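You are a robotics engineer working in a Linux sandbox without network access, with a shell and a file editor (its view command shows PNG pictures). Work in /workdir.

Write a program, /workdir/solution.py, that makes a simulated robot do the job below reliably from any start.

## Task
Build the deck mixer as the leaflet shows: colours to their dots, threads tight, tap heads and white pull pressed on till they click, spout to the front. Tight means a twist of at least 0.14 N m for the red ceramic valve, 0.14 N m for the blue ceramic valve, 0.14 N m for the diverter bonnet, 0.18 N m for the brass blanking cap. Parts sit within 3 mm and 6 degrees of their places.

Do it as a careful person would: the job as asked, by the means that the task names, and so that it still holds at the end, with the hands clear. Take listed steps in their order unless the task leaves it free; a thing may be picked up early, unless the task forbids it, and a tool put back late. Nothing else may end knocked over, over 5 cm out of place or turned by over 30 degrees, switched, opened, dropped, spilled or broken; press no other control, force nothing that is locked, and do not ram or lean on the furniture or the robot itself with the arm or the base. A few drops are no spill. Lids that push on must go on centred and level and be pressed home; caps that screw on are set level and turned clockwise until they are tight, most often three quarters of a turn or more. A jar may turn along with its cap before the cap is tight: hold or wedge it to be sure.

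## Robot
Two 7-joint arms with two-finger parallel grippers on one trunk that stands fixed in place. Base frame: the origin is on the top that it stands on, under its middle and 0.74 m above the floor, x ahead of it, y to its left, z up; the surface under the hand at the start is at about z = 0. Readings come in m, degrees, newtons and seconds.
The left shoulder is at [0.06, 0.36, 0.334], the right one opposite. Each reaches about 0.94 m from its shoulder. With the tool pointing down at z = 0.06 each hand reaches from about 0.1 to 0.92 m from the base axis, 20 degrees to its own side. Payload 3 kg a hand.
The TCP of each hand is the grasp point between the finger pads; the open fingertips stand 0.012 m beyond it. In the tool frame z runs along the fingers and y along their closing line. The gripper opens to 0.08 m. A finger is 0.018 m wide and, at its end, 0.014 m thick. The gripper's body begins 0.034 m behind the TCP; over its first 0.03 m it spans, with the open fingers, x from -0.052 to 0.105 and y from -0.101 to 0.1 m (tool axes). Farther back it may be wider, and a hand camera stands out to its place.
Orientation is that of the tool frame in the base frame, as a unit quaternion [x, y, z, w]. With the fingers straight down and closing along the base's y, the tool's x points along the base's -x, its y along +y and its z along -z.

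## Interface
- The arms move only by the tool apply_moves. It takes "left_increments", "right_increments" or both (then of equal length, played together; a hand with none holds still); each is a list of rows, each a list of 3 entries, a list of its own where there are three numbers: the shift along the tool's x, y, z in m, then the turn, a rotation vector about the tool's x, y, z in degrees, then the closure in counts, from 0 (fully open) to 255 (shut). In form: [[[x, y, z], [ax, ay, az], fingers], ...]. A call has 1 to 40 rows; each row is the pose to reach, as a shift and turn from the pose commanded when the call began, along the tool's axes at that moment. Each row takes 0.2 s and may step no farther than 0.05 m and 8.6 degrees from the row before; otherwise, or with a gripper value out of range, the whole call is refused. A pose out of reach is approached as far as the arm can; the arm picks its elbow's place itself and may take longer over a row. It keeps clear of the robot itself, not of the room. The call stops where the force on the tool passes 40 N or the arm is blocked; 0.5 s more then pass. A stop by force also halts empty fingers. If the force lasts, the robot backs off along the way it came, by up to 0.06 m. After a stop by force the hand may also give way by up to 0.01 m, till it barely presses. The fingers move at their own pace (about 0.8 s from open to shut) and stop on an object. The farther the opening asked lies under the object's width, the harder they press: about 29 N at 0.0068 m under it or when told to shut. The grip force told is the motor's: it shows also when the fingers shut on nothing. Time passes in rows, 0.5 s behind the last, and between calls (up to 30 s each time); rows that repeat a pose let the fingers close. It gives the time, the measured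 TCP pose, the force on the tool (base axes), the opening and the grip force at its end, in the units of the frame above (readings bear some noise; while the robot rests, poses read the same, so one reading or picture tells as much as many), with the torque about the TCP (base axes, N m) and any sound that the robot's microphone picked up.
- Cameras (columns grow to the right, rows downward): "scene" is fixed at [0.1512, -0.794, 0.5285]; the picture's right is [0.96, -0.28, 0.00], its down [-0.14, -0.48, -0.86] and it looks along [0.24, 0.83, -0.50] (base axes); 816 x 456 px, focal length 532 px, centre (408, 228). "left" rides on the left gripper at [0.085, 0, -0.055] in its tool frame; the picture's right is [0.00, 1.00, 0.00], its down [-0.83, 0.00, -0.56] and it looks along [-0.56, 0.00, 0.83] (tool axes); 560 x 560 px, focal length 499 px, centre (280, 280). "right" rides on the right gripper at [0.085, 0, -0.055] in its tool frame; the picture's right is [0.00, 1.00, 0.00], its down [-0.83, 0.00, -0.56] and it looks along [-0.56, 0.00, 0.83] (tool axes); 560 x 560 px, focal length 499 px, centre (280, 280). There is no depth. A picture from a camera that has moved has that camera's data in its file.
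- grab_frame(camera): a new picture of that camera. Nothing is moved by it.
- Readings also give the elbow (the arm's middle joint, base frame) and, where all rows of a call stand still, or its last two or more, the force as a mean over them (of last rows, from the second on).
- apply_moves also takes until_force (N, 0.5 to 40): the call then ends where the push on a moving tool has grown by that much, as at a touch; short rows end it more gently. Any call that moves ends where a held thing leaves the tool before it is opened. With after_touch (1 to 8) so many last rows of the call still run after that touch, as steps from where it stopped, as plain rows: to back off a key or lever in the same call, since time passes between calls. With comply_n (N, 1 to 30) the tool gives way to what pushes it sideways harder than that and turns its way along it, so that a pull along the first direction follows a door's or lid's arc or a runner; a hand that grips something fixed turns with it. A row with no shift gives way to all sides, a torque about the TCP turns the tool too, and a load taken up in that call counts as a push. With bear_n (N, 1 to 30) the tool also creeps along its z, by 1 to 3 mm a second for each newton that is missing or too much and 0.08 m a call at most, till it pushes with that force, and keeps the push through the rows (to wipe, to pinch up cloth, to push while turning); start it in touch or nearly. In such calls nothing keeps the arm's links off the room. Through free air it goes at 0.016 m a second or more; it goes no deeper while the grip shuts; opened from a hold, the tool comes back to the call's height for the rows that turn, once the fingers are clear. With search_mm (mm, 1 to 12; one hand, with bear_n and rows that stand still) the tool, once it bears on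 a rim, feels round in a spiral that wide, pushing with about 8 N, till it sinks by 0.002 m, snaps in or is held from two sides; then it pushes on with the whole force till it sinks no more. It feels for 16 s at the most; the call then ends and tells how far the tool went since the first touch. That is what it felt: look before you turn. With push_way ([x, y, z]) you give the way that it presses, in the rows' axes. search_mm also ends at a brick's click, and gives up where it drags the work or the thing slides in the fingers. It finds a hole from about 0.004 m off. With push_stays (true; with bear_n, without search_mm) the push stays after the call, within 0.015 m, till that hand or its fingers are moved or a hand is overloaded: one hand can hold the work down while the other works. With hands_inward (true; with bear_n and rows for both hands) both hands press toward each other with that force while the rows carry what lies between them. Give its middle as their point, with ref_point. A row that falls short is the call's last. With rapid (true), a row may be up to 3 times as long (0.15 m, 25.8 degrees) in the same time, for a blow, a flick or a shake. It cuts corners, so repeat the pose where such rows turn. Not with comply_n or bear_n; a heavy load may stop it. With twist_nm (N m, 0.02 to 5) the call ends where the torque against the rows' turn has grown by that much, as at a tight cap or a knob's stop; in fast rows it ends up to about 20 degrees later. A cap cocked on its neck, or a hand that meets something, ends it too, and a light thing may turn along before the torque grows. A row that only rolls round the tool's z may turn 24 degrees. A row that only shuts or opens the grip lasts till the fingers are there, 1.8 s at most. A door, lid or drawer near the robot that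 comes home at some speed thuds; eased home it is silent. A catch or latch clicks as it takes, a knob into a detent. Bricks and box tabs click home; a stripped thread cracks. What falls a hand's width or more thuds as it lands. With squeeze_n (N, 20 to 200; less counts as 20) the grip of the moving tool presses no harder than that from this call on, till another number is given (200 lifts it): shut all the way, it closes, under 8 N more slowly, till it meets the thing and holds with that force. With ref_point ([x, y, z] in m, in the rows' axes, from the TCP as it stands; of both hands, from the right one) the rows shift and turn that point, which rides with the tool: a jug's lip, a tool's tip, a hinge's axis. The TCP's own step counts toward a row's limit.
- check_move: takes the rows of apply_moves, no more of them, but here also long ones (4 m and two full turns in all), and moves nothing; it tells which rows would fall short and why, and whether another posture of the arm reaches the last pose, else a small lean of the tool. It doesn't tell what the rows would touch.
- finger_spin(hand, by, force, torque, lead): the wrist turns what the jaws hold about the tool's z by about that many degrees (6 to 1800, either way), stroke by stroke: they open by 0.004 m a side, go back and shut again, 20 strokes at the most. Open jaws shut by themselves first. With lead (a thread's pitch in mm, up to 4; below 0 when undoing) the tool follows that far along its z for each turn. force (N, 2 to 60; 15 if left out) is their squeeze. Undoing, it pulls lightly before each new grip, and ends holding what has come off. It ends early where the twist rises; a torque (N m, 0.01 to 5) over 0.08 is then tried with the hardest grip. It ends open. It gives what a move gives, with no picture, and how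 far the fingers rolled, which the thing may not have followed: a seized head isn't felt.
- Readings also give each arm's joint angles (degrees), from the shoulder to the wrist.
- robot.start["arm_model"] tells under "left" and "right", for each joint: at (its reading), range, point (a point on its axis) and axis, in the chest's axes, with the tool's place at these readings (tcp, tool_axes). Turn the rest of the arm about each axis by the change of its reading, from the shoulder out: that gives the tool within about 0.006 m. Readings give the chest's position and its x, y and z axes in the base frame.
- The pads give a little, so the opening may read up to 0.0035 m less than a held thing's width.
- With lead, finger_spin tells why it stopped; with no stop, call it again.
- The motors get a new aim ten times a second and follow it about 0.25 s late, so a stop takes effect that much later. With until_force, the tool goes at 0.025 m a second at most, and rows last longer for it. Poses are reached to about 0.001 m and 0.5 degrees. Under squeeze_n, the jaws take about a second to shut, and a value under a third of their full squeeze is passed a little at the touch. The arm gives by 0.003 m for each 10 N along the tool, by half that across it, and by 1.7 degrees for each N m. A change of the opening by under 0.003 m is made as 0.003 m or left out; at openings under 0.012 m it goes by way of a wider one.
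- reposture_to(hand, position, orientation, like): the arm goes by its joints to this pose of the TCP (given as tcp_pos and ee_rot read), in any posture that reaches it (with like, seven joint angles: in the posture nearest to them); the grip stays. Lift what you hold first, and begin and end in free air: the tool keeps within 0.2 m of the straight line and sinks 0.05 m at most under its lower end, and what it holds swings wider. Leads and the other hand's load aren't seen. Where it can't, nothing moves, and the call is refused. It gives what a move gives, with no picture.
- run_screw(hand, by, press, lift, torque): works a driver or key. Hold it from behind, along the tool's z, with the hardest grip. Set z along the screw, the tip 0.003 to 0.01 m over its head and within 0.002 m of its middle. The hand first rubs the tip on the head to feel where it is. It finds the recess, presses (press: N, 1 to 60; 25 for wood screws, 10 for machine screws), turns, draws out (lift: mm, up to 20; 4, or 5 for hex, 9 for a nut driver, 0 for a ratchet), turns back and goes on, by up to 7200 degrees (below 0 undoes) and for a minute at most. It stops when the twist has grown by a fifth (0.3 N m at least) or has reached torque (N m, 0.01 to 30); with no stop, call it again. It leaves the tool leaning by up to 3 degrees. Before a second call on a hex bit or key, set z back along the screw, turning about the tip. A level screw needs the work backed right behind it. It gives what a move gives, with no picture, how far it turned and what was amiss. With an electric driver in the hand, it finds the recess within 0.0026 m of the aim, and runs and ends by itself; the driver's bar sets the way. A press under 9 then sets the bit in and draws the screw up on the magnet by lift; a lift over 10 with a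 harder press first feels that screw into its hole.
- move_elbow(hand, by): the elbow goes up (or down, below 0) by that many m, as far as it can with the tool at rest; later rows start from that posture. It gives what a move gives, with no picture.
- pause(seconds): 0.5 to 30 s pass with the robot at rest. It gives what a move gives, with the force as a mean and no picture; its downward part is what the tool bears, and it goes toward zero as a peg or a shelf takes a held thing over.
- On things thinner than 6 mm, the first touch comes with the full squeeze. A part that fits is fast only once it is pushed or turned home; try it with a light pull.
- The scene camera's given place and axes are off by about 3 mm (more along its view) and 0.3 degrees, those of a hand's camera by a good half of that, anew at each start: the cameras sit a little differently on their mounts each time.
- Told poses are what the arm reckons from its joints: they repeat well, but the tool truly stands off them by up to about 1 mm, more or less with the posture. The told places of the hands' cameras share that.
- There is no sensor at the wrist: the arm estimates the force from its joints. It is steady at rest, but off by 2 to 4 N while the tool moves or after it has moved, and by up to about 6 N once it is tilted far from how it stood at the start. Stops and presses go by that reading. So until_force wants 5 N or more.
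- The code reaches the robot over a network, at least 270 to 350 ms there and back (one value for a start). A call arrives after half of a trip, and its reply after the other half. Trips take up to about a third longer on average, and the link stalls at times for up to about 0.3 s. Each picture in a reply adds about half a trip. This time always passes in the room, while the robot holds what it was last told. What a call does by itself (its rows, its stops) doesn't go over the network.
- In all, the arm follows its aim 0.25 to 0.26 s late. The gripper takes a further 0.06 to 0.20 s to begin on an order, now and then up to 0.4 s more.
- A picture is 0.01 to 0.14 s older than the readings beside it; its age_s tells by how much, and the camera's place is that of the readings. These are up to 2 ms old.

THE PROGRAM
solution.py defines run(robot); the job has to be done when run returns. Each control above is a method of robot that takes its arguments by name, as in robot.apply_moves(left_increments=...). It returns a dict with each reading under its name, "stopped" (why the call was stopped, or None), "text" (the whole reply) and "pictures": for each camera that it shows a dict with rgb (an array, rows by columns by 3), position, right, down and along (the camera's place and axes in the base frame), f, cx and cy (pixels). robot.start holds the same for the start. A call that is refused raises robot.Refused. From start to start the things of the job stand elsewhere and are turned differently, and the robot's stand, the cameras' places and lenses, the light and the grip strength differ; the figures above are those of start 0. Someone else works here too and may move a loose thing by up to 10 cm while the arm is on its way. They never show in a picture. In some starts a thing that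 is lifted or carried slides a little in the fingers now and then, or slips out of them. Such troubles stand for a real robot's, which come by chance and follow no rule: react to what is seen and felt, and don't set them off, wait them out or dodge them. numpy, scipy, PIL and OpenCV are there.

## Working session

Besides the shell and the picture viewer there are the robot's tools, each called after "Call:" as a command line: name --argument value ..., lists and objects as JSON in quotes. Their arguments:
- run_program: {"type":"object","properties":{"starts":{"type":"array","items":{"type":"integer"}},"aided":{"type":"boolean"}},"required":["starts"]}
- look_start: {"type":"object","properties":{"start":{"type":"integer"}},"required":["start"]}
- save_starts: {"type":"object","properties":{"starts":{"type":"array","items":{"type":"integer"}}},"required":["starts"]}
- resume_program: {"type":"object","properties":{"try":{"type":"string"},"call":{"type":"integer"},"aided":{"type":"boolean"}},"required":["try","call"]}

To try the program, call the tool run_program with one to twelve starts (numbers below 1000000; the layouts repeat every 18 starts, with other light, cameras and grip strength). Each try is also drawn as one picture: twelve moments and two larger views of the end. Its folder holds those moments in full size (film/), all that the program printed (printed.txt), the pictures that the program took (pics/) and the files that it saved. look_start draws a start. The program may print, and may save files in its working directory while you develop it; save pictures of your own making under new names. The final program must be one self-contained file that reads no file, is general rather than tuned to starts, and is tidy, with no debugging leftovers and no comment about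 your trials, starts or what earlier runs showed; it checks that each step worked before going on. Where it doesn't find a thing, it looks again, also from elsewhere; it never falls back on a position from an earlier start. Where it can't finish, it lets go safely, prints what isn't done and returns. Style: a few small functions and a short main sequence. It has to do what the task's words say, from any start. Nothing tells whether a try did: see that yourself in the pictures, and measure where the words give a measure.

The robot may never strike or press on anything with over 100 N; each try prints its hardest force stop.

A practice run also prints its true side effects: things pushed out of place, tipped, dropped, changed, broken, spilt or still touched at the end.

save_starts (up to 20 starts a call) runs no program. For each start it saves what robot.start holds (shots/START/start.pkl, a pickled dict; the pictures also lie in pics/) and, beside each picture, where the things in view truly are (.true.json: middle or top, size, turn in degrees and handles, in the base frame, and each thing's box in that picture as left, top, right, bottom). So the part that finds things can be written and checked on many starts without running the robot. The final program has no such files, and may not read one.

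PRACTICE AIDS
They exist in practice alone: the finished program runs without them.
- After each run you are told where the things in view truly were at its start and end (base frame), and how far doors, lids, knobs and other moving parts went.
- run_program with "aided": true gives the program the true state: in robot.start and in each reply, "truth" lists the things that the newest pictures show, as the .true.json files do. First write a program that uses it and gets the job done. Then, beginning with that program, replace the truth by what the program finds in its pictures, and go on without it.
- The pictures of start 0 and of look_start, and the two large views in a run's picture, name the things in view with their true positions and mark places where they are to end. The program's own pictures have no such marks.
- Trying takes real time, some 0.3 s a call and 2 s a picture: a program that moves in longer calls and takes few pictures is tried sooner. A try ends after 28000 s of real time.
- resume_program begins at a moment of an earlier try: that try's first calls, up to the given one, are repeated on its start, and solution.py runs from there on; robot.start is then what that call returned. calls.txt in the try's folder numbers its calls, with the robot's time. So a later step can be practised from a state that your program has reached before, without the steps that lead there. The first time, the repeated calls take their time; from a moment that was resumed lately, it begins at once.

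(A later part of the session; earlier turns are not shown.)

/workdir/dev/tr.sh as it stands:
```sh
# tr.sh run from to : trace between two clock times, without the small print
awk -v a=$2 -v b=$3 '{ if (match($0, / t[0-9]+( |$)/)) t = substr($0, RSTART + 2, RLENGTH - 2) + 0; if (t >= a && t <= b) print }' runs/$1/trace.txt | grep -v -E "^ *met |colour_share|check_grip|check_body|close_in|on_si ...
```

View /workdir/runs/029_start139/film.png

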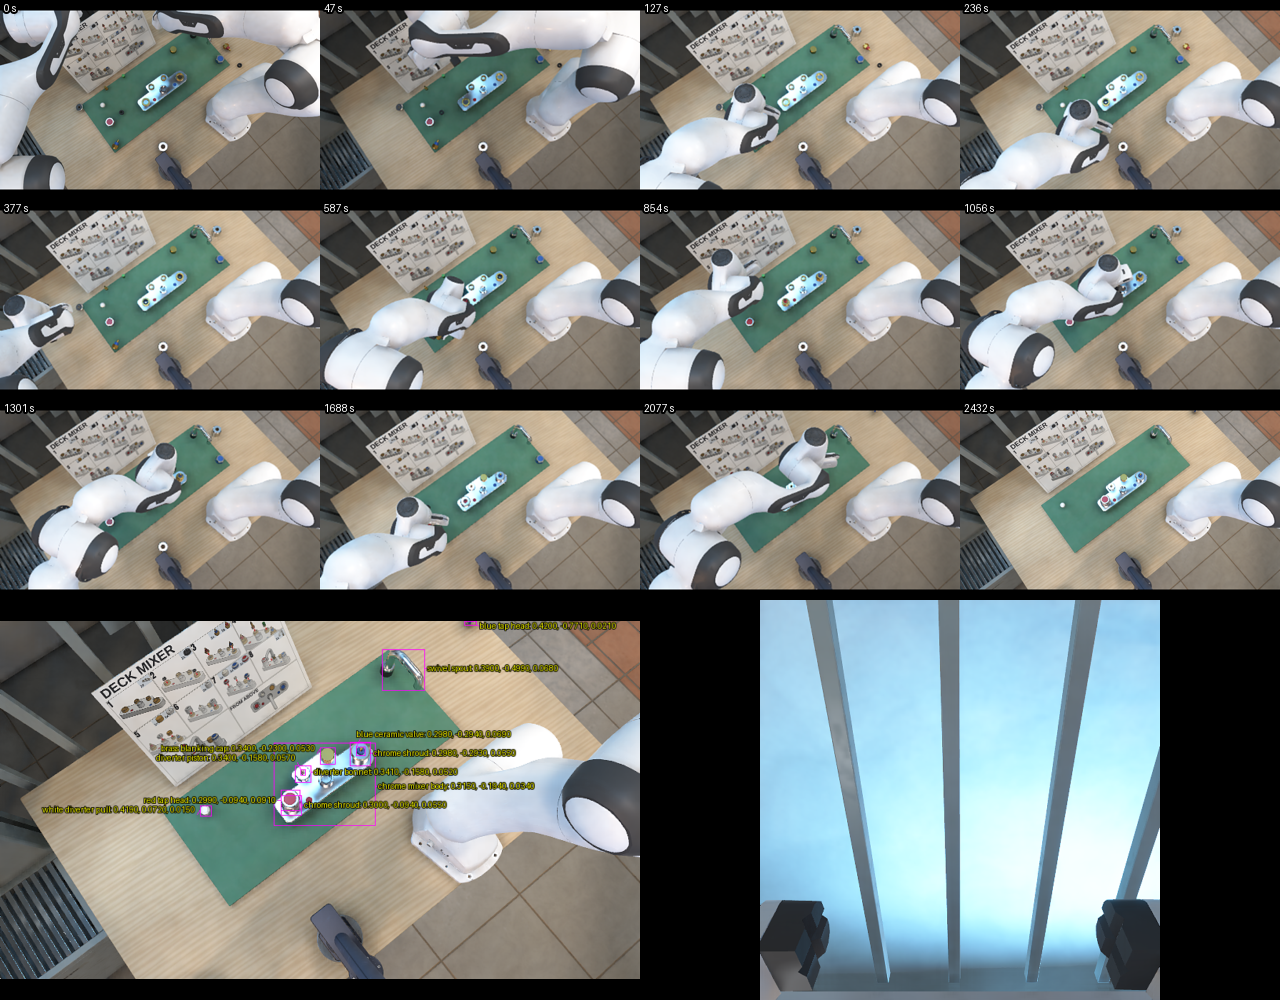

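View /workdir/runs/029_start136/film.png

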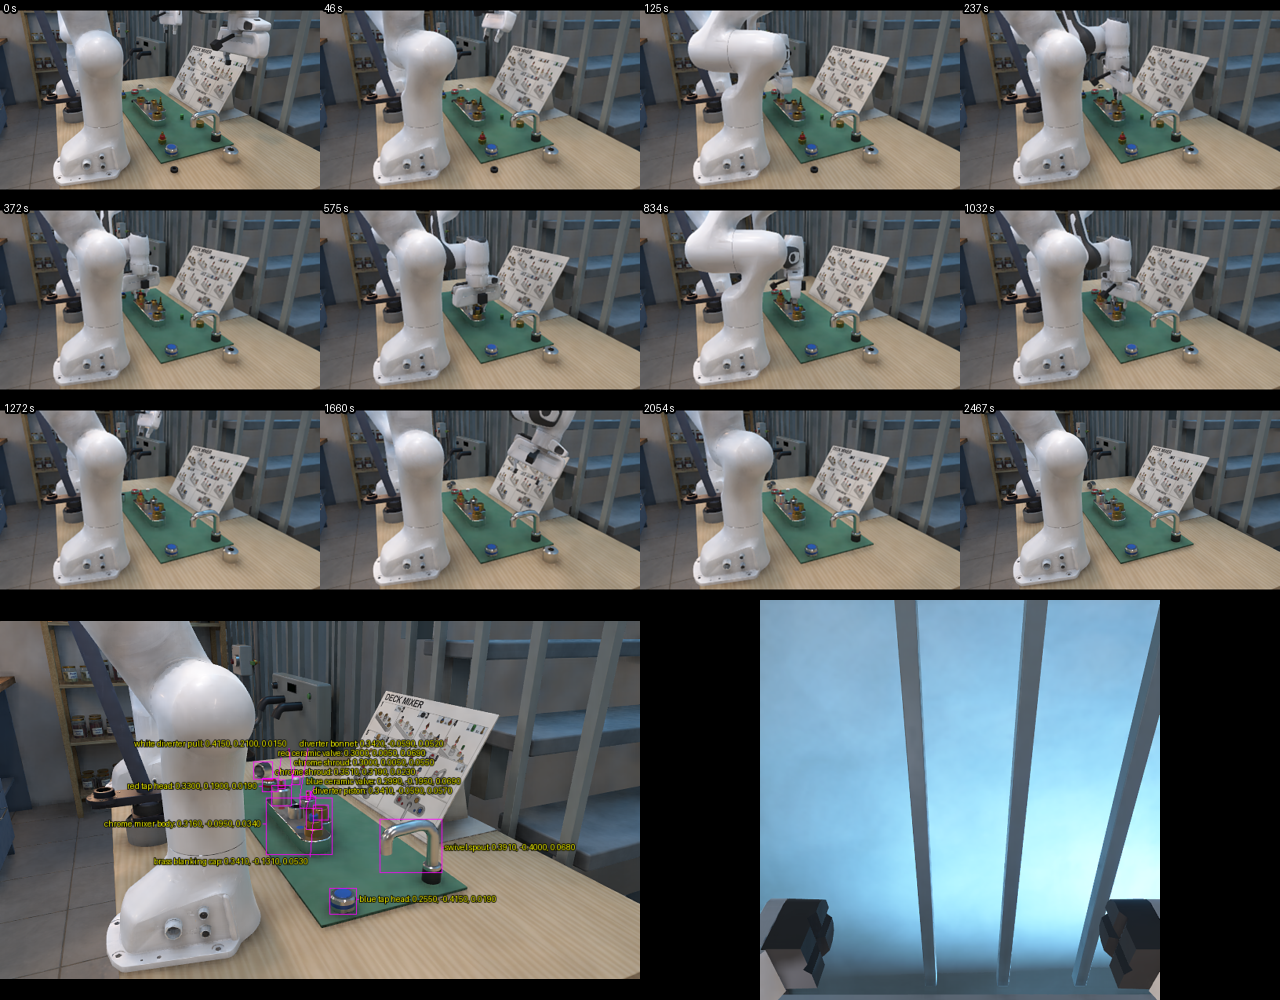

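```bash
cd /workdir; sh dev/tr.sh 029_start136 1236 2500 200 | grep -v -E "relocate_body|in_fingers|until_force|cameras|  mat |leaflet" | head -150
```

```text
 take_stock chrome shroud@(0, 100) t1237
 reach -> <c0 right p [299.6 4.8 74.3] yaw -0 lean 0> [ 53. 3. 3. 149. -0. 28. 57.]
 inspect right chrome shroud@(0, 100) t1240
 pic 70 t1240 [('red ceramic valve', [300.0, 5.0, 69.0], [0.046, 0.091], 75.0, 0), ('B', [316.0, -95.0, 34.0], [0.006, 0.061], -90.0, 0)]
 pic 71 t1243 [('red ceramic valve', [300.0, 5.0, 69.0], [0.046, 0.091], 75.0, 0), ('B', [316.0, -95.0, 34.0], [0.006, 0.061], -90.0, 0)]
 pic 72 t1247 [('red ceramic valve', [300.0, 5.0, 69.0], [0.046, 0.091], 75.0, 0), ('B', [316.0, -95.0, 34.0], [0.006, 0.061], -90.0, 0)]
 survey t1250
 mat [343.8639 -94.6312 0. ] yaw 0.05
 body [298.5126 -94.7034 0. ] yaw -0.37
 <chrome shroud foot [ 412.4 -508.4 0. ] mid [ 412.4 -508.4 18.5] tilt 0.0 hd 0>
 <blue tap head foot [ 254.8 -414.6 6. ] mid [ 254.8 -414.6 19.5] tilt 0.0 hd 0>
 <red tap head foot [328.5 190.4 6. ] mid [328.5 190.4 19.5] tilt 0.0 hd 0>
 <chrome shroud foot [229.1 114.7 6. ] mid [229.1 114.7 24.5] tilt 0.0 hd 0>
 <swivel spout foot [ 438.9 -399.6 6.6] mid [ 436.8 -399.6 42.6] tilt 3.3 hd 1>
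 <white diverter pull foot [414.3 209.9 6. ] mid [414.3 209.9 15. ] tilt 0.0 hd 0>
 place chrome shroud@(0, 100) t1318
 fetch chrome shroud@(0, 100) t1318
 fitting_costs -> {'left': 7.8508, 'right': 1.0}
 take <chrome shroud foot [229.1 114.7 6. ] mid [229.1 114.7 24.5] tilt 0.0 hd 0> {'left': 7.8508, 'right': 1.0} t1318
 reach -> <c1 right p [229.1 114.7 39. ] yaw 75 lean 0> [ 68. 17. 2. 137. -2. 26. -4.]
 pic 89 t1343 [('chrome shroud', [231.0, 116.0, 25.0], [0.006, 0.043], 173.0, 180), ('B', [316.0, -95.0, 34.0], [0.006, 0.061], -90.0, 0)]
 seen_closely -> <chrome shroud foot [230.3 116.3 43. ] mid [230.3 116.3 24.5] tilt 180.0 hd 0>
 take <chrome shroud foot [230.3 116.3 43. ] mid [230.3 116.3 24.5] tilt 180.0 hd 0> {'left': 7.8508, 'right': 1.0} t1343
 reach -> <c774 right p [230.3 116.3 39. ] yaw 60 lean 42> [65. 45. 3. 89. 3. 88. 7.]
 pic 90 t1353 [('chrome shroud', [231.0, 116.0, 25.0], [0.006, 0.043], 173.0, 180), ('B', [316.0, -95.0, 34.0], [0.006, 0.061], -90.0, 0)]
 pic 91 t1355 [('chrome shroud', [231.0, 116.0, 25.0], [0.006, 0.043], 173.0, 180), ('B', [316.0, -95.0, 34.0], [0.006, 0.061], -90.0, 0)]
 pic 92 t1359 [('chrome shroud', [231.0, 116.0, 25.0], [0.006, 0.043], 173.0, 180), ('B', [316.0, -95.0, 34.0], [0.006, 0.061], -90.0, 0)]
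 seen_closely -> <chrome shroud foot [230.2 116.2 43. ] mid [230.2 116.2 24.5] tilt 180.0 hd 0>
 t1368 r {'squeeze_n': 30} [230.1 116.1 38.4] yaw 60.2 F [-0.7 2.5 -0.6] Tz 0.12 w 0.0452 g 23.8 
 pic 93 t1370 [('chrome shroud', [251.0, 151.0, 70.0], [0.051, 0.088], 173.0, 180), ('B', [316.0, -95.0, 34.0], [0.006, 0.061], -90.0, 0)]
 take -> right
 put_down right {'left': 7.8508, 'right': 1.0} t1370
 reach -> None
 reach -> <c445 right p [352.1 308.1 34.5] yaw 30 lean 33> [ 76. 41. -9. 103. -56. 17. 92.]
 take <chrome shroud foot [349.2 306.1 23. ] mid [365.1 315.5 23. ] tilt 90.0 hd 31> {'left': 7.8508, 'right': 1.0} t1410
 reach -> <c312 left p [368.1 317.3 23. ] yaw 31 lean 48> [ -4. 24. -2. 134. 20. 69. 9.]
 pic 94 t1427 [('chrome shroud', [351.0, 319.0, 23.0], [-0.009, 0.055], 123.0, 90), ('B', [316.0, -95.0, 34.0], [0.006, 0.061], -90.0, 0)]
 pic 95 t1429 [('chrome shroud', [351.0, 319.0, 23.0], [-0.009, 0.055], 123.0, 90), ('B', [316.0, -95.0, 34.0], [0.006, 0.061], -90.0, 0)]
 pic 96 t1434 [('chrome shroud', [351.0, 319.0, 23.0], [-0.009, 0.055], 123.0, 90), ('B', [316.0, -95.0, 34.0], [0.006, 0.061], -90.0, 0)]
 seen_closely -> None
 !! take TROUBLE the chrome shroud is not where it was
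 !! fetch TROUBLE the chrome shroud is not where it was
 !! place TROUBLE the chrome shroud is not where it was
 free_hands t1436
 take_stock chrome shroud@(0, 100) t1442
 reach -> <c2 left p [299.2 5.3 74. ] yaw -15 lean 0> [ 53. 2. 3. 151. -0. 27. 41.]
 inspect left chrome shroud@(0, 100) t1451
 pic 97 t1451 [('red ceramic valve', [300.0, 5.0, 69.0], [0.046, 0.091], 75.0, 0), ('B', [316.0, -95.0, 34.0], [0.006, 0.061], -90.0, 0)]
 pic 98 t1454 [('red ceramic valve', [300.0, 5.0, 69.0], [0.046, 0.091], 75.0, 0), ('B', [316.0, -95.0, 34.0], [0.006, 0.061], -90.0, 0)]
 pic 99 t1458 [('red ceramic valve', [300.0, 5.0, 69.0], [0.046, 0.091], 75.0, 0), ('B', [316.0, -95.0, 34.0], [0.006, 0.061], -90.0, 0)]
 survey t1460
 mat [344.0472 -94.7151 0. ] yaw 0.03
 body [298.7219 -94.6098 0. ] yaw -0.41
 <chrome shroud foot [ 413.6 -507.6 0. ] mid [ 413.6 -507.6 18.5] tilt 0.0 hd 0>
 <blue tap head foot [ 254.1 -414.3 6. ] mid [ 254.1 -414.3 19.5] tilt 0.0 hd 0>
 <swivel spout foot [ 440.3 -401.3 6.6] mid [ 438.2 -401.3 42.6] tilt 3.3 hd 1>
 <red tap head foot [328.6 190. 6. ] mid [328.6 190. 19.5] tilt 0.0 hd 0>
 <white diverter pull foot [414.2 210.4 6. ] mid [414.2 210.4 15. ] tilt 0.0 hd 0>
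 <chrome shroud foot [646.9 305.7 22.8] mid [650.7 323.7 24.6] tilt 84.5 hd 78>
 place chrome shroud@(0, 100) t1523
 fetch chrome shroud@(0, 100) t1523
 fitting_costs -> {'left': 11.6018, 'right': 1.0}
 take <chrome shroud foot [646.9 305.7 22.8] mid [650.7 323.7 24.6] tilt 84.5 hd 78> {'left': 11.6018, 'right': 1.0} t1523
 reach -> None
 reach -> None
 !! take TROUBLE no arm has a clear way to the chrome shroud
 !! fetch TROUBLE no arm has a clear way to the chrome shroud
 !! place TROUBLE no arm has a clear way to the chrome shroud
 free_hands t1523
 take_stock chrome shroud@(0, 100) t1556
 reach -> <c2 right p [299.4 5.4 74. ] yaw 15 lean 0> [ 47. 3. 9. 150. -1. 27. 42.]
 inspect right chrome shroud@(0, 100) t1562
 pic 116 t1562 [('red ceramic valve', [300.0, 5.0, 69.0], [0.046, 0.091], 75.0, 0), ('B', [316.0, -95.0, 34.0], [0.006, 0.061], -90.0, 0)]
 pic 117 t1565 [('diverter piston', [341.0, -59.0, 57.0], [0.036, 0.079], -140.0, 0), ('B', [316.0, -95.0, 34.0], [0.006, 0.061], -90.0, 0)]
 pic 118 t1569 [('red ceramic valve', [300.0, 5.0, 69.0], [0.046, 0.091], 75.0, 0), ('B', [316.0, -95.0, 34.0], [0.006, 0.061], -90.0, 0)]
 survey t1572
 mat [343.7694 -94.7078 -0. ] yaw -0.04
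 body [298.4646 -94.5944 0. ] yaw -0.36
 <swivel spout foot [ 438.9 -400.9 6.6] mid [ 436.8 -400.9 42.6] tilt 3.3 hd 0>
 <chrome shroud foot [ 412.7 -507.2 0. ] mid [ 412.7 -507.2 18.5] tilt 0.0 hd 0>
 <blue tap head foot [ 254.1 -414.4 6. ] mid [ 254.1 -414.4 19.5] tilt 0.0 hd 0>
 <red tap head foot [328.7 190.5 6. ] mid [328.7 190.5 19.5] tilt 0.0 hd 0>
 <white diverter pull foot [414. 210. 6.] mid [414. 210. 15.] tilt 0.0 hd 0>
 <chrome shroud foot [660.5 452. 22.9] mid [659.6 470.5 22.9] tilt 89.9 hd 93>
 place chrome shroud@(0, 100) t1638
 fetch chrome shroud@(0, 100) t1638
 fitting_costs -> {'left': 11.5368, 'right': 1.0}
 take <chrome shroud foot [ 412.7 -507.2 0. ] mid [ 412.7 -507.2 18.5] tilt 0.0 hd 0> {'left': 11.5368, 'right': 1.0} t1638
 reach -> <c1 right p [ 412.7 -507.2 33. ] yaw 90 lean 0> [ -21. 4. -2. 159. 0. 17. -113.]
 pic 135 t1666 [('chrome shroud', [414.0, -508.0, 19.0], [0.0, 0.037], 18.0, 0), ('B', [316.0, -95.0, 34.0], [0.006, 0.061], -90.0, 0)]
 seen_closely -> <chrome shroud foot [ 413.5 -506.6 0. ] mid [ 413.5 -506.6 18.5] tilt 0.0 hd 0>
 t1672 r {'squeeze_n': 30} [ 413.3 -507.4 33.3] yaw 89.9 F [ 1.1 0.3 -2.1] Tz -0.16 w 0.0448 g 23.4 
 pic 136 t1674 [('chrome shroud', [414.0, -507.0, 78.0], [0.059, 0.097], 18.0, 0), ('B', [316.0, -95.0, 34.0], [0.006, 0.061], -90.0, 0)]
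 take -> right
 fetch -> right
 insert right chrome shroud@(0, 100) t1674
 reach -> <c0 right p [299.5 5.9 74. ] yaw -0 lean 0> [ 58. 4. -1. 149. 0. 28. 56.]
 pic 137 t1687 [('red ceramic valve', [300.0, 5.0, 69.0], [0.046, 0.091], 75.0, 0), ('B', [316.0, -95.0, 34.0], [0.006, 0.061], -90.0, 0)]
 pic 138 t1687 [('chrome shroud', [299.0, 6.0, 119.0], [0.101, 0.138], -72.0, 0), ('B', [316.0, -95.0, 34.0], [0.006, 0.061], -90.0, 0)]
 inspect right chrome shroud@(0, 100) t1704
 pic 139 t1704 [('red ceramic valve', [300.0, 5.0, 69.0], [0.046, 0.091], 75.0, 0), ('B', [316.0, -95.0, 34.0], [0.006, 0.061], -90.0, 0)]
 on_site -> <chrome shroud foot [ -0.7 100. 35.9] mid [ -0.7 100. 54.4] tilt 0.2 hd 177>
 inspect -> <chrome shroud foot [ -0.7 100. 35.9] mid [ -0.7 100. 54.4] tilt 0.2 hd 177>
 drive_home chrome shroud@(0, 100) t1704
carry_out -> True
carry_out 9 chrome shroud@(0, -100) t1704
 place chrome shroud@(0, -100) t1704
 fetch chrome shroud@(0, -100) t1704
 fitting_costs -> {'left': 1.0, 'right': 270.4027}
 take <chrome shroud foot [660.5 452. 22.9] mid [659.6 470.5 22.9] tilt 89.9 hd 93> {'left': 1.0, 'right': 270.4027} t1704
 reach -> None
 reach -> None
 !! take TROUBLE no arm has a clear way to the chrome shroud
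 !! fetch TROUBLE no arm has a clear way to the chrome shroud
 !! place TROUBLE no arm has a clear way to the chrome shroud
 free_hands t1704
 take_stock chrome shroud@(0, -100) t1739
 reach -> <c0 left p [ 297.6 -195.2 74.3] yaw -0 lean 0> [ 64. 25. 3. 116. -2. 40. 69.]
 inspect left chrome shroud@(0, -100) t1755
 pic 140 t1755 [('blue ceramic valve', [299.0, -195.0, 69.0], [0.046, 0.091], -105.0, 0), ('B', [316.0, -95.0, 34.0], [0.006, 0.061], -90.0, 0)]
 pic 141 t1758 [('blue ceramic valve', [299.0, -195.0, 69.0], [0.046, 0.091], -105.0, 0), ('B', [316.0, -95.0, 34.0], [0.006, 0.061], -90.0, 0)]
 pic 142 t1762 [('blue ceramic valve', [299.0, -195.0, 69.0], [0.046, 0.091], -105.0, 0), ('B', [316.0, -95.0, 34.0], [0.006, 0.061], -90.0, 0)]
 survey t1765
 mat [343.9198 -94.7789 0. ] yaw 0.01
 body [298.5106 -94.5875 0. ] yaw -0.32
 <blue tap head foot [ 254.5 -414.2 6. ] mid [ 254.5 -414.2 19.5] tilt 0.0 hd 0>
 <swivel spout foot [ 440.5 -401.9 6.6] mid [ 438.5 -401.9 42.6] tilt 3.3 hd 0>
 <red tap head foot [329.4 190.5 6. ] mid [329.4 190.5 19.5] tilt 0.0 hd 0>
 <white diverter pull foot [413.7 210.1 6. ] mid [413.7 210.1 15. ] tilt 0.0 hd 0>
 <chrome shroud foot [ 657.6 -278.8 0. ] mid [ 657.6 -278.8 18.5] tilt 0.0 hd 0>
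 place chrome shroud@(0, -100) t1906
 fetch chrome shroud@(0, -100) t1906
 fitting_costs -> {'left': 1.0, 'right': 257.6236}
 take <chrome shroud foot [ 657.6 -278.8 0. ] mid [ 657.6 -278.8 18.5] tilt 0.0 hd 0> {'left': 1.0, 'right': 257.6236} t1906
 reach -> None
 reach -> None
 !! take TROUBLE no arm has a clear way to the chrome shroud
 !! fetch TROUBLE no arm has a clear way to the chrome shroud
 !! place TROUBLE no arm has a clear way to the chrome shroud
 free_hands t1906
 take_stock chrome shroud@(0, -100) t1940
 reach -> <c0 left p [ 298. -194.6 74. ] yaw -0 lean 0> [ 66. 25. 1. 116. -0. 40. 66.]
 inspect left chrome shroud@(0, -100) t1951
 pic 175 t1951 [('blue ceramic valve', [299.0, -195.0, 69.0], [0.046, 0.091], -105.0, 0), ('B', [316.0, -95.0, 34.0], [0.006, 0.061], -90.0, 0)]
 pic 176 t1954 [('blue ceramic valve', [299.0, -195.0, 69.0], [0.046, 0.091], -105.0, 0), ('B', [316.0, -95.0, 34.0], [0.006, 0.061], -90.0, 0)]
 pic 177 t1958 [('blue ceramic valve', [299.0, -195.0, 69.0], [0.046, 0.091], -105.0, 0), ('B', [316.0, -95.0, 34.0], [0.006, 0.061], -90.0, 0)]
 survey t1960
 mat [343.7162 -94.8216 0. ] yaw -0.00
 body [298.4468 -94.7706 0. ] yaw -0.32
 <swivel spout foot [ 440.8 -400.6 6.6] mid [ 438.7 -400.6 42.6] tilt 3.3 hd -0>
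```

```bash
cd /workdir; sh dev/tr.sh 029_start133 150 495 220 | grep -v -E "relocate_body|in_fingers|cameras|  mat |leaflet" | grep -A75 "carry_out 2"; echo; sh dev/tr.sh 029_start137 1530 1580 260
```

```text
carry_out 2 red ceramic valve@(0, 100) t179
 place red ceramic valve@(0, 100) t179
 fetch red ceramic valve@(0, 100) t179
 fitting_costs -> {'left': 1.0, 'right': 2.4948}
 take <red ceramic valve foot [ 322. -426.1 14.2] mid [ 299.8 -422.7 14.5] tilt 89.5 hd 171> {'left': 1.0, 'right': 2.4948} t179
 reach -> <c708 right p [ 299.8 -422.7 15.9] yaw -99 lean 48> [-34. 12. -10. 159. 51. 55. 8.]
 pic 26 t200 [('red ceramic valve', [328.0, -503.0, 13.0], [0.0, 0.027], -96.0, 90), ('B', [316.0, -45.0, 34.0], [0.006, 0.061], -90.0, 0)]
 pic 27 t203 [('blue tap head', [255.0, -365.0, 19.0], [0.006, 0.032], -90.0, 0), ('B', [316.0, -45.0, 34.0], [0.006, 0.061], -90.0, 0)]
 pic 28 t207 [('red ceramic valve', [328.0, -503.0, 13.0], [0.0, 0.027], -96.0, 90), ('B', [316.0, -45.0, 34.0], [0.006, 0.061], -90.0, 0)]
 seen_closely -> None
 !! take TROUBLE the red ceramic valve is not where it was
 !! fetch TROUBLE the red ceramic valve is not where it was
 !! place TROUBLE the red ceramic valve is not where it was
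 free_hands t209
 take_stock red ceramic valve@(0, 100) t215
 reach -> <c0 right p [300.7 54.8 91.5] yaw -0 lean 0> [ 55. 6. 5. 141. -1. 32. 60.]
 inspect right red ceramic valve@(0, 100) t224
 pic 29 t224 [('black seat seal', [299.0, 55.0, 41.0], [0.036, 0.046], 67.0, 0), ('B', [316.0, -45.0, 34.0], [0.006, 0.061], -90.0, 0)]
 pic 30 t227 [('black seat seal', [299.0, 55.0, 41.0], [0.036, 0.046], 67.0, 0), ('B', [316.0, -45.0, 34.0], [0.006, 0.061], -90.0, 0)]
 pic 31 t231 [('black seat seal', [299.0, 55.0, 41.0], [0.036, 0.046], 67.0, 0), ('B', [316.0, -45.0, 34.0], [0.006, 0.061], -90.0, 0)]
 survey t234
 mat [346.2008 -45.3294 0. ] yaw 0.08
 body [300.8473 -44.9287 0. ] yaw -0.03
 <swivel spout foot [ 442.5 -351.6 6.6] mid [ 440.5 -351.6 42.6] tilt 3.3 hd 1>
 <chrome shroud foot [ 331.5 -245.9 6. ] mid [ 331.5 -245.9 24.5] tilt 0.0 hd 0>
 <chrome shroud foot [188.2 197.8 3.4] mid [185.7 197.8 21.7] tilt 8.0 hd -180>
 <blue tap head foot [ 256.6 -366.5 6. ] mid [ 256.6 -366.5 19.5] tilt 0.0 hd 0>
 <red tap head foot [330.5 240.6 6. ] mid [330.5 240.6 19.5] tilt 0.0 hd 0>
 <brass blanking cap foot [404.1 58.8 6. ] mid [404.1 58.8 16.4] tilt 0.0 hd 0>
 <diverter bonnet foot [468.8 227. 6. ] mid [468.8 227. 14.1] tilt 0.0 hd 0>
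 <blue ceramic valve foot [261.2 204.7 20.3] mid [265.5 226.8 20.3] tilt 89.9 hd 79>
 <red ceramic valve foot [ 351.2 -507.9 14.2] mid [ 328.9 -505.3 14.6] tilt 89.0 hd 173>
 <white diverter pull foot [415.9 260.4 6. ] mid [415.9 260.4 15. ] tilt 0.0 hd 0>
 <green check valve foot [482.6 41.1 6. ] mid [482.6 41.1 18. ] tilt 0.0 hd 0>
 <diverter piston foot [ 400.8 -171.7 6. ] mid [ 400.8 -171.7 27.5] tilt 0.0 hd 0>
 place red ceramic valve@(0, 100) t303
 fetch red ceramic valve@(0, 100) t303
 fitting_costs -> {'left': 25.1629, 'right': 1.0}
 take <red ceramic valve foot [ 351.2 -507.9 14.2] mid [ 328.9 -505.3 14.6] tilt 89.0 hd 173> {'left': 25.1629, 'right': 1.0} t303
 reach -> <c624 right p [ 330.4 -505.5 15.7] yaw -7 lean 24> [ -9. 9. -15. 153. -7. 41. -11.]
 pic 48 t338 [('red ceramic valve', [328.0, -503.0, 13.0], [0.0, 0.027], -96.0, 90), ('B', [316.0, -45.0, 34.0], [0.006, 0.061], -90.0, 0)]
 pic 49 t341 [('red ceramic valve', [328.0, -503.0, 13.0], [0.0, 0.027], -96.0, 90), ('B', [316.0, -45.0, 34.0], [0.006, 0.061], -90.0, 0)]
 seen_closely -> <red ceramic valve foot [ 351.2 -505.9 13.3] mid [ 328.9 -503.6 13.1] tilt 90.6 hd 174>
 t348 r {'until_force': 10} [ 331.1 -503.1 15. ] yaw -6.0 F [ 1.3 0.1 -1.5] Tz -0.03 w 0.0429 g 0.0 stopped in row 8 (right hand): the force on the tool passed its limit at 40 N (the readings are from after the stops so 
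 !! take TROUBLE stopped in row 8 (right hand): the force on the tool passed its limit at 40 N (the readings are from after the stop); 
 !! fetch TROUBLE stopped in row 8 (right hand): the force on the tool passed its limit at 40 N (the readings are from after the stop); 
 !! place TROUBLE stopped in row 8 (right hand): the force on the tool passed its limit at 40 N (the readings are from after the stop); 
 free_hands t348
 t349 l {} [ 340.7 359.9 1080.3] yaw 1.9 F [ 1.1 -0.5 0.3] Tz 0.26 w 0.0799 g 0.0 stops so far: 1, the hardest at 40 N
 t350 r {} [ 331.1 -503.1 15. ] yaw -6.0 F [ 1.2 0.1 -1.6] Tz -0.03 w 0.0511 g 0.1 stops so far: 1, the hardest at 40 N
 t353 r {} [ 355. -506. 69.] yaw -6.0 F [-0.2 0.5 -2.3] Tz -0.2 w 0.0511 g 0.0 stops so far: 1, the hardest at 40 N
 take_stock red ceramic valve@(0, 100) t353
 t354 r {} [ 354.6 -507.2 69.1] yaw -5.8 F [-0.2 0.8 -2.5] Tz -0.18 w 0.0511 g 0.1 stops so far: 1, the hardest at 40 N
 t355 r {} [ 353.9 -507.8 70.1] yaw -6.9 F [-0.1 0.6 -2.2] Tz -0.16 w 0.0511 g 0.1 stops so far: 1, the hardest at 40 N
 t357 r repos {} [ 353.4 -506.5 209.9] yaw -6.9 F [ 0.7 0. -1.2] Tz -0.25 w 0.0511 g 0.0 stops so far: 1, the hardest at 40 N
 t360 r repos {} [ 448.2 -240.3 180.3] yaw 3.8 F [-0.3 0.8 -0.7] Tz 0.1 w 0.0511 g 0.1 stops so far: 1, the hardest at 40 N
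 t362 r repos {} [300.4 54.5 150.8] yaw 14.8 F [ 1.8 0.8 -0.2] Tz -0.08 w 0.0511 g 0.1 stops so far: 1, the hardest at 40 N
 t364 r {} [301.2 54.8 151.4] yaw 15.2 F [ 1.2 1.1 -0.4] Tz -0.04 w 0.0259 g 0.0 stops so far: 1, the hardest at 40 N
 reach -> <c2 right p [300.9 55.1 91. ] yaw 15 lean 0> [ 59. 6. 0. 141. -0. 33. 45.]
 inspect right red ceramic valve@(0, 100) t364
 pic 50 t364 [('black seat seal', [299.0, 55.0, 41.0], [0.036, 0.046], 67.0, 0), ('B', [316.0, -45.0, 34.0], [0.006, 0.061], -90.0, 0)]
 t367 r {} [314.8 6.8 151.2] yaw 15.2 F [ 1.1 1.6 -2.3] Tz -0.12 w 0.0259 g 0.1 stops so far: 1, the hardest at 40 N
 pic 51 t367 [('black seat seal', [299.0, 55.0, 41.0], [0.036, 0.046], 67.0, 0), ('B', [316.0, -45.0, 34.0], [0.006, 0.061], -90.0, 0)]
 t370 r {} [300.8 55.6 151.6] yaw 15.2 F [ 1. 1.3 -1.5] Tz -0.11 w 0.0259 g 0.1 stops so far: 1, the hardest at 40 N
 t371 r {} [288.4 103. 151.4] yaw 15.2 F [ 1.4 0.7 -2.4] Tz -0.15 w 0.0259 g 0.1 stops so far: 1, the hardest at 40 N
 pic 52 t371 [('black seat seal', [299.0, 55.0, 41.0], [0.036, 0.046], 67.0, 0), ('B', [316.0, -45.0, 34.0], [0.006, 0.061], -90.0, 0)]
 t374 r {} [301.1 54.9 151.1] yaw 15.2 F [ 0.6 1.5 -1.2] Tz -0.04 w 0.0259 g 0.1 stops so far: 1, the hardest at 40 N
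 survey t374
 t376 r {} [301.1 54.9 151.1] yaw 15.2 F [ 0.6 1.5 -1.2] Tz -0.05 w 0.0259 g 0.1 stops so far: 1, the hardest at 40 N
 t377 r {} [301. 55. 151.1] yaw 14.7 F [ 0.9 1.5 -1.4] Tz -0.1 w 0.0259 g 0.1 stops so far: 1, the hardest at 40 N
 t380 r repos {} [586. -55.7 639.6] yaw 0.6 F [-0.9 2.5 -0.2] Tz -0.06 w 0.0259 g 0.1 stops so far: 1, the hardest at 40 N
 t382 r repos {} [ 338.1 -359.4 1080.2] yaw 0.9 F [-1. 4.1 -3.1] Tz -0.4 w 0.0259 g 0.1 stops so far: 1, the hardest at 40 N
 t385 l repos {} [525.7 469.8 700.5] yaw 0.3 F [1.4 0.2 2.8] Tz 0.02 w 0.0799 g 0.1 stops so far: 1, the hardest at 40 N
 t387 l repos {} [387.8 510.1 337.6] yaw -0.0 F [-2. -2.1 0.4] Tz -0.1 w 0.0799 g 0.0 stops so far: 1, the hardest at 40 N
 t388 l {} [388.2 510. 337.9] yaw -0.0 F [-2.2 -2.1 0.4] Tz -0.1 w 0.0799 g 0.1 stops so far: 1, the hardest at 40 N
 t390 l {} [388.1 509.9 336.8] yaw -0.0 F [-0.8 -3.1 1.3] Tz -0.12 w 0.0799 g 0.0 stops so far: 1, the hardest at 40 N

 t1530 r {'until_force': 12} [302.1 -45.3 117.1] yaw 15.0 F [-0.9 1. 1.8] Tz -0.01 w 0.041 g 25.3 
 t1532 r {'until_force': 8} [302.2 -45.2 106.1] yaw 15.1 F [-1.8 0.1 -4. ] Tz -0.02 w 0.041 g 25.0 stopped in row 9 (right hand): the force on the tool changed by as much as was asked; 
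 inspect right red tap head@(0, 100) t1536
 pic 94 t1536 [('red tap head', [301.0, -45.0, 98.0], [0.084, 0.111], -135.0, 1), ('B', [317.0, -145.0, 34.0], [0.006, 0.061], -91.0, 0)]
 relocate_body -> True body [ 301.5811 -145.2818 -1.0454] yaw -0.37 met 0.76
 on_site -> <red tap head foot [ 0. 100.4 85.6] mid [ -0.1 100.3 99.1] tilt 0.8 hd -139>
 inspect -> <red tap head foot [ 0. 100.4 85.6] mid [ -0.1 100.3 99.1] tilt 0.8 hd -139>
 drive_home red tap head@(0, 100) t1536
 press red tap head@(0, 100) t1536
 reach -> <c0 right p [302.2 -45.3 126.4] yaw -0 lean 0> [ 51. -11. 2. 156. 1. 35. 52.]
 pic 95 t1543 [('red tap head', [301.0, -45.0, 98.0], [0.084, 0.111], -135.0, 1), ('B', [317.0, -145.0, 34.0], [0.006, 0.061], -91.0, 0)]
 relocate_body -> True body [ 301.5995 -145.1164 -0.7092] yaw -0.27 met 0.73
 t1549 r {'until_force': 10} [302. -45. 124.5] yaw 0.3 F [-1.8 -1.7 1. ] Tz -0.1 w 0.0 g 20.1 
 t1550 r {'until_force': 7} [302.2 -44.7 122.5] yaw 0.1 F [-0.9 -2.5 -0.6] Tz -0.13 w 0.0 g 19.3 stopped in row 5 (right hand): the force on the tool changed by as much as was asked; 
 t1553 r {'bear_n': 12} [301.9 -44.8 121.1] yaw 0.1 F [-1.4 -3.9 10. ] Tz -0.12 w 0.0 g 19.9 
 t1555 r {'bear_n': 18} [302. -44.7 120.4] yaw 0.1 F [-2.7 -5.7 18. ] Tz -0.08 w 0.0 g 19.8 
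 t1557 r {'bear_n': 24} [302. -44.9 116.4] yaw 0.1 F [-2.5 -0.1 1.9] Tz -0.12 w 0.0 g 0.5 stopped in row 5 (right hand): the force on the tool passed its limit at 40 N (the readings are from after the heard: snap | stops so far: 1, the hardest at 40 N
 !! press TROUBLE stopped in row 5 (right hand): the force on the tool passed its limit at 40 N (the readings are from after the stop); 
 !! drive_home TROUBLE stopped in row 5 (right hand): the force on the tool passed its limit at 40 N (the readings are from after the stop); 
 free_hands t1557
 t1559 l {} [ 339.8 359.8 1080.5] yaw -1.7 F [ 0.6 -0.7 -0.2] Tz 0.32 w 0.0617 g 0.0 stops so far: 1, the hardest at 40 N
 t1560 r {} [302. -45. 116.4] yaw 0.1 F [-2. 0.4 -0.4] Tz -0.12 w 0.0079 g 0.0 stops so far: 1, the hardest at 40 N
 t1563 r {} [302. -44.7 184.4] yaw 0.1 F [ 0.2 -0.3 -0.6] Tz -0.1 w 0.0079 g 0.1 stops so far: 1, the hardest at 40 N
 take_stock red tap head@(0, 100) t1563
 t1564 r {} [302.1 -45.8 185.1] yaw 0.1 F [-0.6 -0.7 0.4] Tz -0.11 w 0.0079 g 0.0 stops so far: 1, the hardest at 40 N
 t1565 r {} [302.6 -44.5 186.3] yaw 0.1 F [-0.7 -1. 0.4] Tz -0.13 w 0.0079 g 0.2 stops so far: 1, the hardest at 40 N
 t1566 r repos {} [302. -44.9 169.7] yaw 0.1 F [-2.2 -2.1 0.4] Tz -0.03 w 0.0079 g 0.1 stops so far: 1, the hardest at 40 N
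 t1568 r {} [301.9 -44.9 169.2] yaw 0.1 F [-1.1 -1.3 0.4] Tz -0.06 w 0.0502 g 0.0 stops so far: 1, the hardest at 40 N
 reach -> <c0 right p [302.1 -45.1 109.3] yaw -0 lean 0> [ 49. -8. 3. 156. 1. 32. 52.]
 inspect right red tap head@(0, 100) t1568
 pic 96 t1568 [('red tap head', [302.0, -45.0, 91.0], [0.078, 0.104], -135.0, 0), ('B', [317.0, -145.0, 34.0], [0.006, 0.061], -91.0, 0)]
 relocate_body -> True body [ 301.6697 -145.2543 -0.8833] yaw -0.31 met 0.75
 on_site -> <red tap head foot [ 0.1 100.5 79. ] mid [ 0. 100.5 92.5] tilt 0.3 hd 161>
 inspect -> <red tap head foot [ 0.1 100.5 79. ] mid [ 0. 100.5 92.5] tilt 0.3 hd 161>
 drive_home red tap head@(0, 100) t1568
 press red tap head@(0, 100) t1568
 t1571 r {} [302.8 -45.2 169. ] yaw -0.2 F [-2.1 -1.3 0.9] Tz -0.03 w 0.0502 g 0.1 stops so far: 1, the hardest at 40 N
 t1572 r {} [301.6 -45.4 169.2] yaw -0.2 F [-1.4 -2.3 0.5] Tz -0.11 w 0.0502 g 0.1 stops so far: 1, the hardest at 40 N
 t1573 r repos {} [301.8 -45.1 186.3] yaw -0.2 F [-2.5 -1.2 -0.9] Tz -0.15 w 0.0502 g 0.1 stops so far: 1, the hardest at 40 N
 t1575 r {} [302.5 -45.7 186.5] yaw 0.3 F [-2.2 -0.8 -1.4] Tz -0.21 w 0.0 g 16.7 stops so far: 1, the hardest at 40 N
 reach -> <c0 right p [302.2 -45.3 126.5] yaw -0 lean 0> [ 49. -11. 3. 156. 1. 35. 51.]
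 pic 97 t1575 [('red tap head', [302.0, -45.0, 91.0], [0.078, 0.104], -135.0, 0), ('B', [317.0, -145.0, 34.0], [0.006, 0.061], -91.0, 0)]
 relocate_body -> True body [ 301.1862 -145.1121 -0.4585] yaw -0.43 met 0.72
 t1578 r {} [302. -44.7 159.4] yaw -0.2 F [ 0.4 -1.2 -0.4] Tz -0.04 w 0.0 g 16.3 stops so far: 1, the hardest at 40 N
 t1580 r {'until_force': 10} [302.3 -45.7 124.3] yaw -0.2 F [-0.2 0. 1.2] Tz -0.1 w 0.0 g 16.5 stops so far: 1, the hardest at 40 N
```

```bash
cd /workdir; sh dev/tr.sh 029_start138 1720 2200 220 | grep -v -E "relocate_body|in_fingers|cameras|  mat |leaflet" | head -100
```

```text
 inspect right red tap head@(0, 100) t1722
 pic 116 t1722 [('red tap head', [250.0, 55.0, 91.0], [0.078, 0.104], -123.0, 0), ('B', [266.0, -45.0, 34.0], [0.006, 0.061], -90.0, 0)]
 on_site -> <red tap head foot [ 0. 100.5 78.8] mid [ -0. 100.5 92.3] tilt 0.2 hd -163>
 inspect -> <red tap head foot [ 0. 100.5 78.8] mid [ -0. 100.5 92.3] tilt 0.2 hd -163>
carry_out -> True
carry_out 11 blue tap head@(0, -100) t1722
 place blue tap head@(0, -100) t1722
 fetch blue tap head@(0, -100) t1722
 fitting_costs -> {'left': 1.0, 'right': 278.3153}
 take <blue tap head foot [ 203.5 -366.8 6. ] mid [ 203.5 -366.8 19.5] tilt 0.0 hd 0> {'left': 1.0, 'right': 278.3153} t1722
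 reach -> None
 reach -> None
 !! take TROUBLE no arm has a clear way to the blue tap head
 !! fetch TROUBLE no arm has a clear way to the blue tap head
 !! place TROUBLE no arm has a clear way to the blue tap head
 free_hands t1722
 take_stock blue tap head@(0, -100) t1758
 reach -> <c0 left p [ 249.4 -145.1 109.4] yaw -0 lean 0> [ 66. 12. 4. 129. -1. 39. 70.]
 inspect left blue tap head@(0, -100) t1774
 pic 117 t1774 [('blue ceramic valve', [249.0, -145.0, 69.0], [0.046, 0.091], -9.0, 0), ('B', [266.0, -45.0, 34.0], [0.006, 0.061], -90.0, 0)]
 pic 118 t1778 [('blue ceramic valve', [249.0, -145.0, 69.0], [0.046, 0.091], -9.0, 0), ('B', [266.0, -45.0, 34.0], [0.006, 0.061], -90.0, 0)]
 pic 119 t1782 [('blue ceramic valve', [249.0, -145.0, 69.0], [0.046, 0.091], -9.0, 0), ('B', [266.0, -45.0, 34.0], [0.006, 0.061], -90.0, 0)]
 survey t1784
 mat [294.7385 -45.9743 0. ] yaw -0.32
 body [248.8493 -45.7922 0. ] yaw -0.46
 <swivel spout foot [ 388.8 -351.6 6.6] mid [ 386.7 -351.6 42.6] tilt 3.3 hd 1>
 <blue tap head foot [ 203.1 -365.9 6. ] mid [ 203.1 -365.9 19.5] tilt 0.0 hd 0>
 <white diverter pull foot [365.9 259.2 6. ] mid [365.9 259.2 15. ] tilt 0.0 hd 0>
 place blue tap head@(0, -100) t1852
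 fetch blue tap head@(0, -100) t1852
 fitting_costs -> {'left': 1.0, 'right': 277.0722}
 take <blue tap head foot [ 203.1 -365.9 6. ] mid [ 203.1 -365.9 19.5] tilt 0.0 hd 0> {'left': 1.0, 'right': 277.0722} t1852
 reach -> None
 reach -> None
 !! take TROUBLE no arm has a clear way to the blue tap head
 !! fetch TROUBLE no arm has a clear way to the blue tap head
 !! place TROUBLE no arm has a clear way to the blue tap head
 free_hands t1852
 take_stock blue tap head@(0, -100) t1885
 reach -> <c2 left p [ 248.1 -145.8 110. ] yaw -15 lean 0> [ 68. 12. 2. 129. -1. 39. 55.]
 inspect left blue tap head@(0, -100) t1898
 pic 136 t1898 [('blue ceramic valve', [249.0, -145.0, 69.0], [0.046, 0.091], -9.0, 0), ('B', [266.0, -45.0, 34.0], [0.006, 0.061], -90.0, 0)]
 pic 137 t1902 [('blue ceramic valve', [249.0, -145.0, 69.0], [0.046, 0.091], -9.0, 0), ('B', [266.0, -45.0, 34.0], [0.006, 0.061], -90.0, 0)]
 pic 138 t1906 [('blue ceramic valve', [249.0, -145.0, 69.0], [0.046, 0.091], -9.0, 0), ('B', [266.0, -45.0, 34.0], [0.006, 0.061], -90.0, 0)]
 survey t1908
 mat [294.8433 -45.9581 -0. ] yaw -0.35
 body [249.2559 -45.8454 0. ] yaw -0.58
 <swivel spout foot [ 593.8 -274.7 0.6] mid [ 594. -276.8 36.6] tilt 3.3 hd 94>
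 <blue tap head foot [ 203.5 -365.9 6. ] mid [ 203.5 -365.9 19.5] tilt 0.0 hd 0>
 <white diverter pull foot [365.8 259.2 6. ] mid [365.8 259.2 15. ] tilt 0.0 hd 0>
 place blue tap head@(0, -100) t1974
 fetch blue tap head@(0, -100) t1974
 fitting_costs -> {'left': 1.0, 'right': 274.2483}
 take <blue tap head foot [ 203.5 -365.9 6. ] mid [ 203.5 -365.9 19.5] tilt 0.0 hd 0> {'left': 1.0, 'right': 274.2483} t1974
 t2015 l repos {} [ 297.9 -348.5 122.3] yaw -3.5 F [2.1 1.4 5.4] Tz 0.16 w 0.0801 g 0.1 stopped (left hand): the force on the tool passed its limit at 64 N (the readings are from after the stop); th stops so far: 1, the 
 !! reach TROUBLE stopped (left hand): the force on the tool passed its limit at 64 N (the readings are from after the stop); 
 !! take TROUBLE stopped (left hand): the force on the tool passed its limit at 64 N (the readings are from after the stop); 
 !! fetch TROUBLE stopped (left hand): the force on the tool passed its limit at 64 N (the readings are from after the stop); 
 !! place TROUBLE stopped (left hand): the force on the tool passed its limit at 64 N (the readings are from after the stop); 
 free_hands t2015
 t2017 l {} [ 297.8 -349. 122.3] yaw -3.6 F [ 1.4 -0.3 4.5] Tz 0.07 w 0.0801 g 0.2 stops so far: 1, the hardest at 64 N
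 t2018 r {} [ 339.8 -360.1 1080.5] yaw 1.8 F [ 1.7 0.9 -0.6] Tz -0.18 w 0.0794 g 0.1 stops so far: 1, the hardest at 64 N
 take_stock blue tap head@(0, -100) t2018
 t2021 l repos {} [ 295.6 -276.1 149.1] yaw 4.2 F [-3. -1.4 0.8] Tz 0.05 w 0.0801 g 0.0 stops so far: 1, the hardest at 64 N
 t2023 l repos {} [ 248.1 -145.6 170. ] yaw -0.1 F [-1.7 0. 0.9] Tz 0.07 w 0.0801 g 0.1 stops so far: 1, the hardest at 64 N
 t2025 l {} [ 248.4 -146.1 169.7] yaw 0.0 F [-1.2 -0.6 0.6] Tz 0.1 w 0.0511 g 0.1 stops so far: 1, the hardest at 64 N
 reach -> <c0 left p [ 248.3 -145.8 110. ] yaw -0 lean 0> [ 68. 12. 1. 129. -0. 39. 70.]
 inspect left blue tap head@(0, -100) t2025
 pic 155 t2025 [('blue ceramic valve', [249.0, -145.0, 69.0], [0.046, 0.091], -9.0, 0), ('B', [266.0, -45.0, 34.0], [0.006, 0.061], -90.0, 0)]
 t2028 l {} [ 248.7 -195.6 169.6] yaw 0.0 F [0.1 0.7 1.4] Tz 0.18 w 0.0511 g 0.2 stops so far: 1, the hardest at 64 N
 pic 156 t2028 [('blue ceramic valve', [249.0, -145.0, 69.0], [0.046, 0.091], -9.0, 0), ('B', [266.0, -45.0, 34.0], [0.006, 0.061], -90.0, 0)]
 t2031 l {} [ 247.8 -146.6 169.7] yaw 0.0 F [-1.1 0.3 0.4] Tz 0.25 w 0.0511 g 0.0 stops so far: 1, the hardest at 64 N
 t2032 l {} [248.2 -96.1 169.7] yaw 0.0 F [-1.1 -2.7 1.9] Tz 0.14 w 0.0511 g 0.0 stops so far: 1, the hardest at 64 N
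 pic 157 t2032 [('blue ceramic valve', [249.0, -145.0, 69.0], [0.046, 0.091], -9.0, 0), ('B', [266.0, -45.0, 34.0], [0.006, 0.061], -90.0, 0)]
 t2035 l {} [ 249. -145.8 169.9] yaw 0.0 F [ 0.3 -1.5 0.8] Tz 0.05 w 0.0511 g 0.1 stops so far: 1, the hardest at 64 N
 survey t2035
 t2038 l {} [ 249. -145.6 170. ] yaw -0.0 F [ 0.1 -1. 1.2] Tz 0.06 w 0.0511 g 0.0 stops so far: 1, the hardest at 64 N
 t2040 l {} [ 247.7 -145.9 169.8] yaw -0.0 F [ 0.6 -0.9 0.2] Tz 0.08 w 0.0511 g 0.0 stops so far: 1, the hardest at 64 N
 t2042 l repos {} [422.3 123.4 268.7] yaw 0.6 F [-1.1 0. 0.2] Tz 0.08 w 0.0511 g 0.0 stops so far: 1, the hardest at 64 N
 t2044 l repos {} [358. 379.6 337.2] yaw -0.0 F [-0.9 -1.5 -0.6] Tz -0.03 w 0.0511 g 0.1 stops so far: 1, the hardest at 64 N
 t2047 l {} [358.3 379.3 337.2] yaw -0.0 F [-1. -1.6 -0.6] Tz -0.04 w 0.0801 g 0.3 stops so far: 1, the hardest at 64 N
 t2048 l {} [358. 380.3 337.2] yaw -0.0 F [-1.6 -0.9 0.8] Tz 0.0 w 0.0801 g 0.1 stops so far: 1, the hardest at 64 N
 t2051 l {} [357.8 240.7 337. ] yaw 0.0 F [-1.1 -1.8 2. ] Tz -0.04 w 0.0801 g 0.1 stops so far: 1, the hardest at 64 N
 t2054 l {} [359. 100. 337.2] yaw -0.1 F [-1.1 -2.3 -0.3] Tz 0.06 w 0.0801 g 0.1 stops so far: 1, the hardest at 64 N
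 t2056 l {} [358.1 -40.3 337.4] yaw -0.1 F [-0.5 -1.2 0. ] Tz 0.19 w 0.0801 g 0.1 stops so far: 1, the hardest at 64 N
 t2059 l {} [313. -40.1 319.8] yaw 0.5 F [-1.9 -0.2 0.4] Tz 0.08 w 0.0801 g 0.0 stops so far: 1, the hardest at 64 N
 t2062 l {} [311.8 100. 319.5] yaw 0.1 F [-2.6 -2.5 0.6] Tz -0.16 w 0.0801 g 0.0 stops so far: 1, the hardest at 64 N
 t2065 l {} [313.1 240.1 319.3] yaw -0.1 F [-2.4 -2.1 0.1] Tz -0.05 w 0.0801 g 0.0 stops so far: 1, the hardest at 64 N
 t2068 l {} [312. 379.5 319.4] yaw -0.0 F [-2.5 -0.8 0.8] Tz 0.0 w 0.0801 g 0.1 stops so far: 1, the hardest at 64 N
 t2071 l repos {} [518.3 377.2 639.3] yaw 0.3 F [-0.6 -0.6 0.1] Tz -0.1 w 0.0801 g 0.0 stops so far: 1, the hardest at 64 N
 t2073 l repos {} [ 339.9 359.7 1080.3] yaw 0.9 F [-0.6 -0.4 2. ] Tz 0.03 w 0.0801 g 0.1 stops so far: 1, the hardest at 64 N
 t2075 r repos {} [ 513.3 -234.5 700.6] yaw -1.1 F [1.7 0.2 0.1] Tz -0.04 w 0.0794 g 0.1 stops so far: 1, the hardest at 64 N
 t2078 r repos {} [ 358.4 -180.2 336.9] yaw -0.3 F [ 0.1 -0.1 0.4] Tz 0.11 w 0.0794 g 0.1 stops so far: 1, the hardest at 64 N
 t2080 r {} [ 358.4 -180.2 336.9] yaw -0.3 F [ 0.2 -0.1 0.4] Tz 0.09 w 0.0794 g 0.1 stops so far: 1, the hardest at 64 N
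 t2081 r {} [ 358.5 -180. 337.7] yaw 0.4 F [ 1. -0.1 0.2] Tz 0.12 w 0.0794 g 0.0 stops so far: 1, the hardest at 64 N
 t2084 r {} [ 357.4 -319.5 337.4] yaw -0.2 F [2.1 0.7 0.4] Tz 0.28 w 0.0794 g 0.1 stops so far: 1, the hardest at 64 N
 t2087 r {} [ 358.6 -460.8 337.5] yaw 0.2 F [ 1. 0.9 -1.2] Tz 0.14 w 0.0794 g 0.1 stops so far: 1, the hardest at 64 N
 t2090 r {} [ 358. -599.4 336.9] yaw -0.2 F [1.6 0.2 0.5] Tz 0.16 w 0.0794 g 0.0 stops so far: 1, the hardest at 64 N
 t2092 r {} [ 313.1 -600.2 320.3] yaw -0.2 F [ 3.3 -0.1 0. ] Tz 0.29 w 0.0794 g 0.1 stops so far: 1, the hardest at 64 N
 t2095 r {} [ 311.3 -459.9 319. ] yaw -0.2 F [ 2.1 -0.8 -0.4] Tz 0.37 w 0.0794 g 0.1 stops so far: 1, the hardest at 64 N
```

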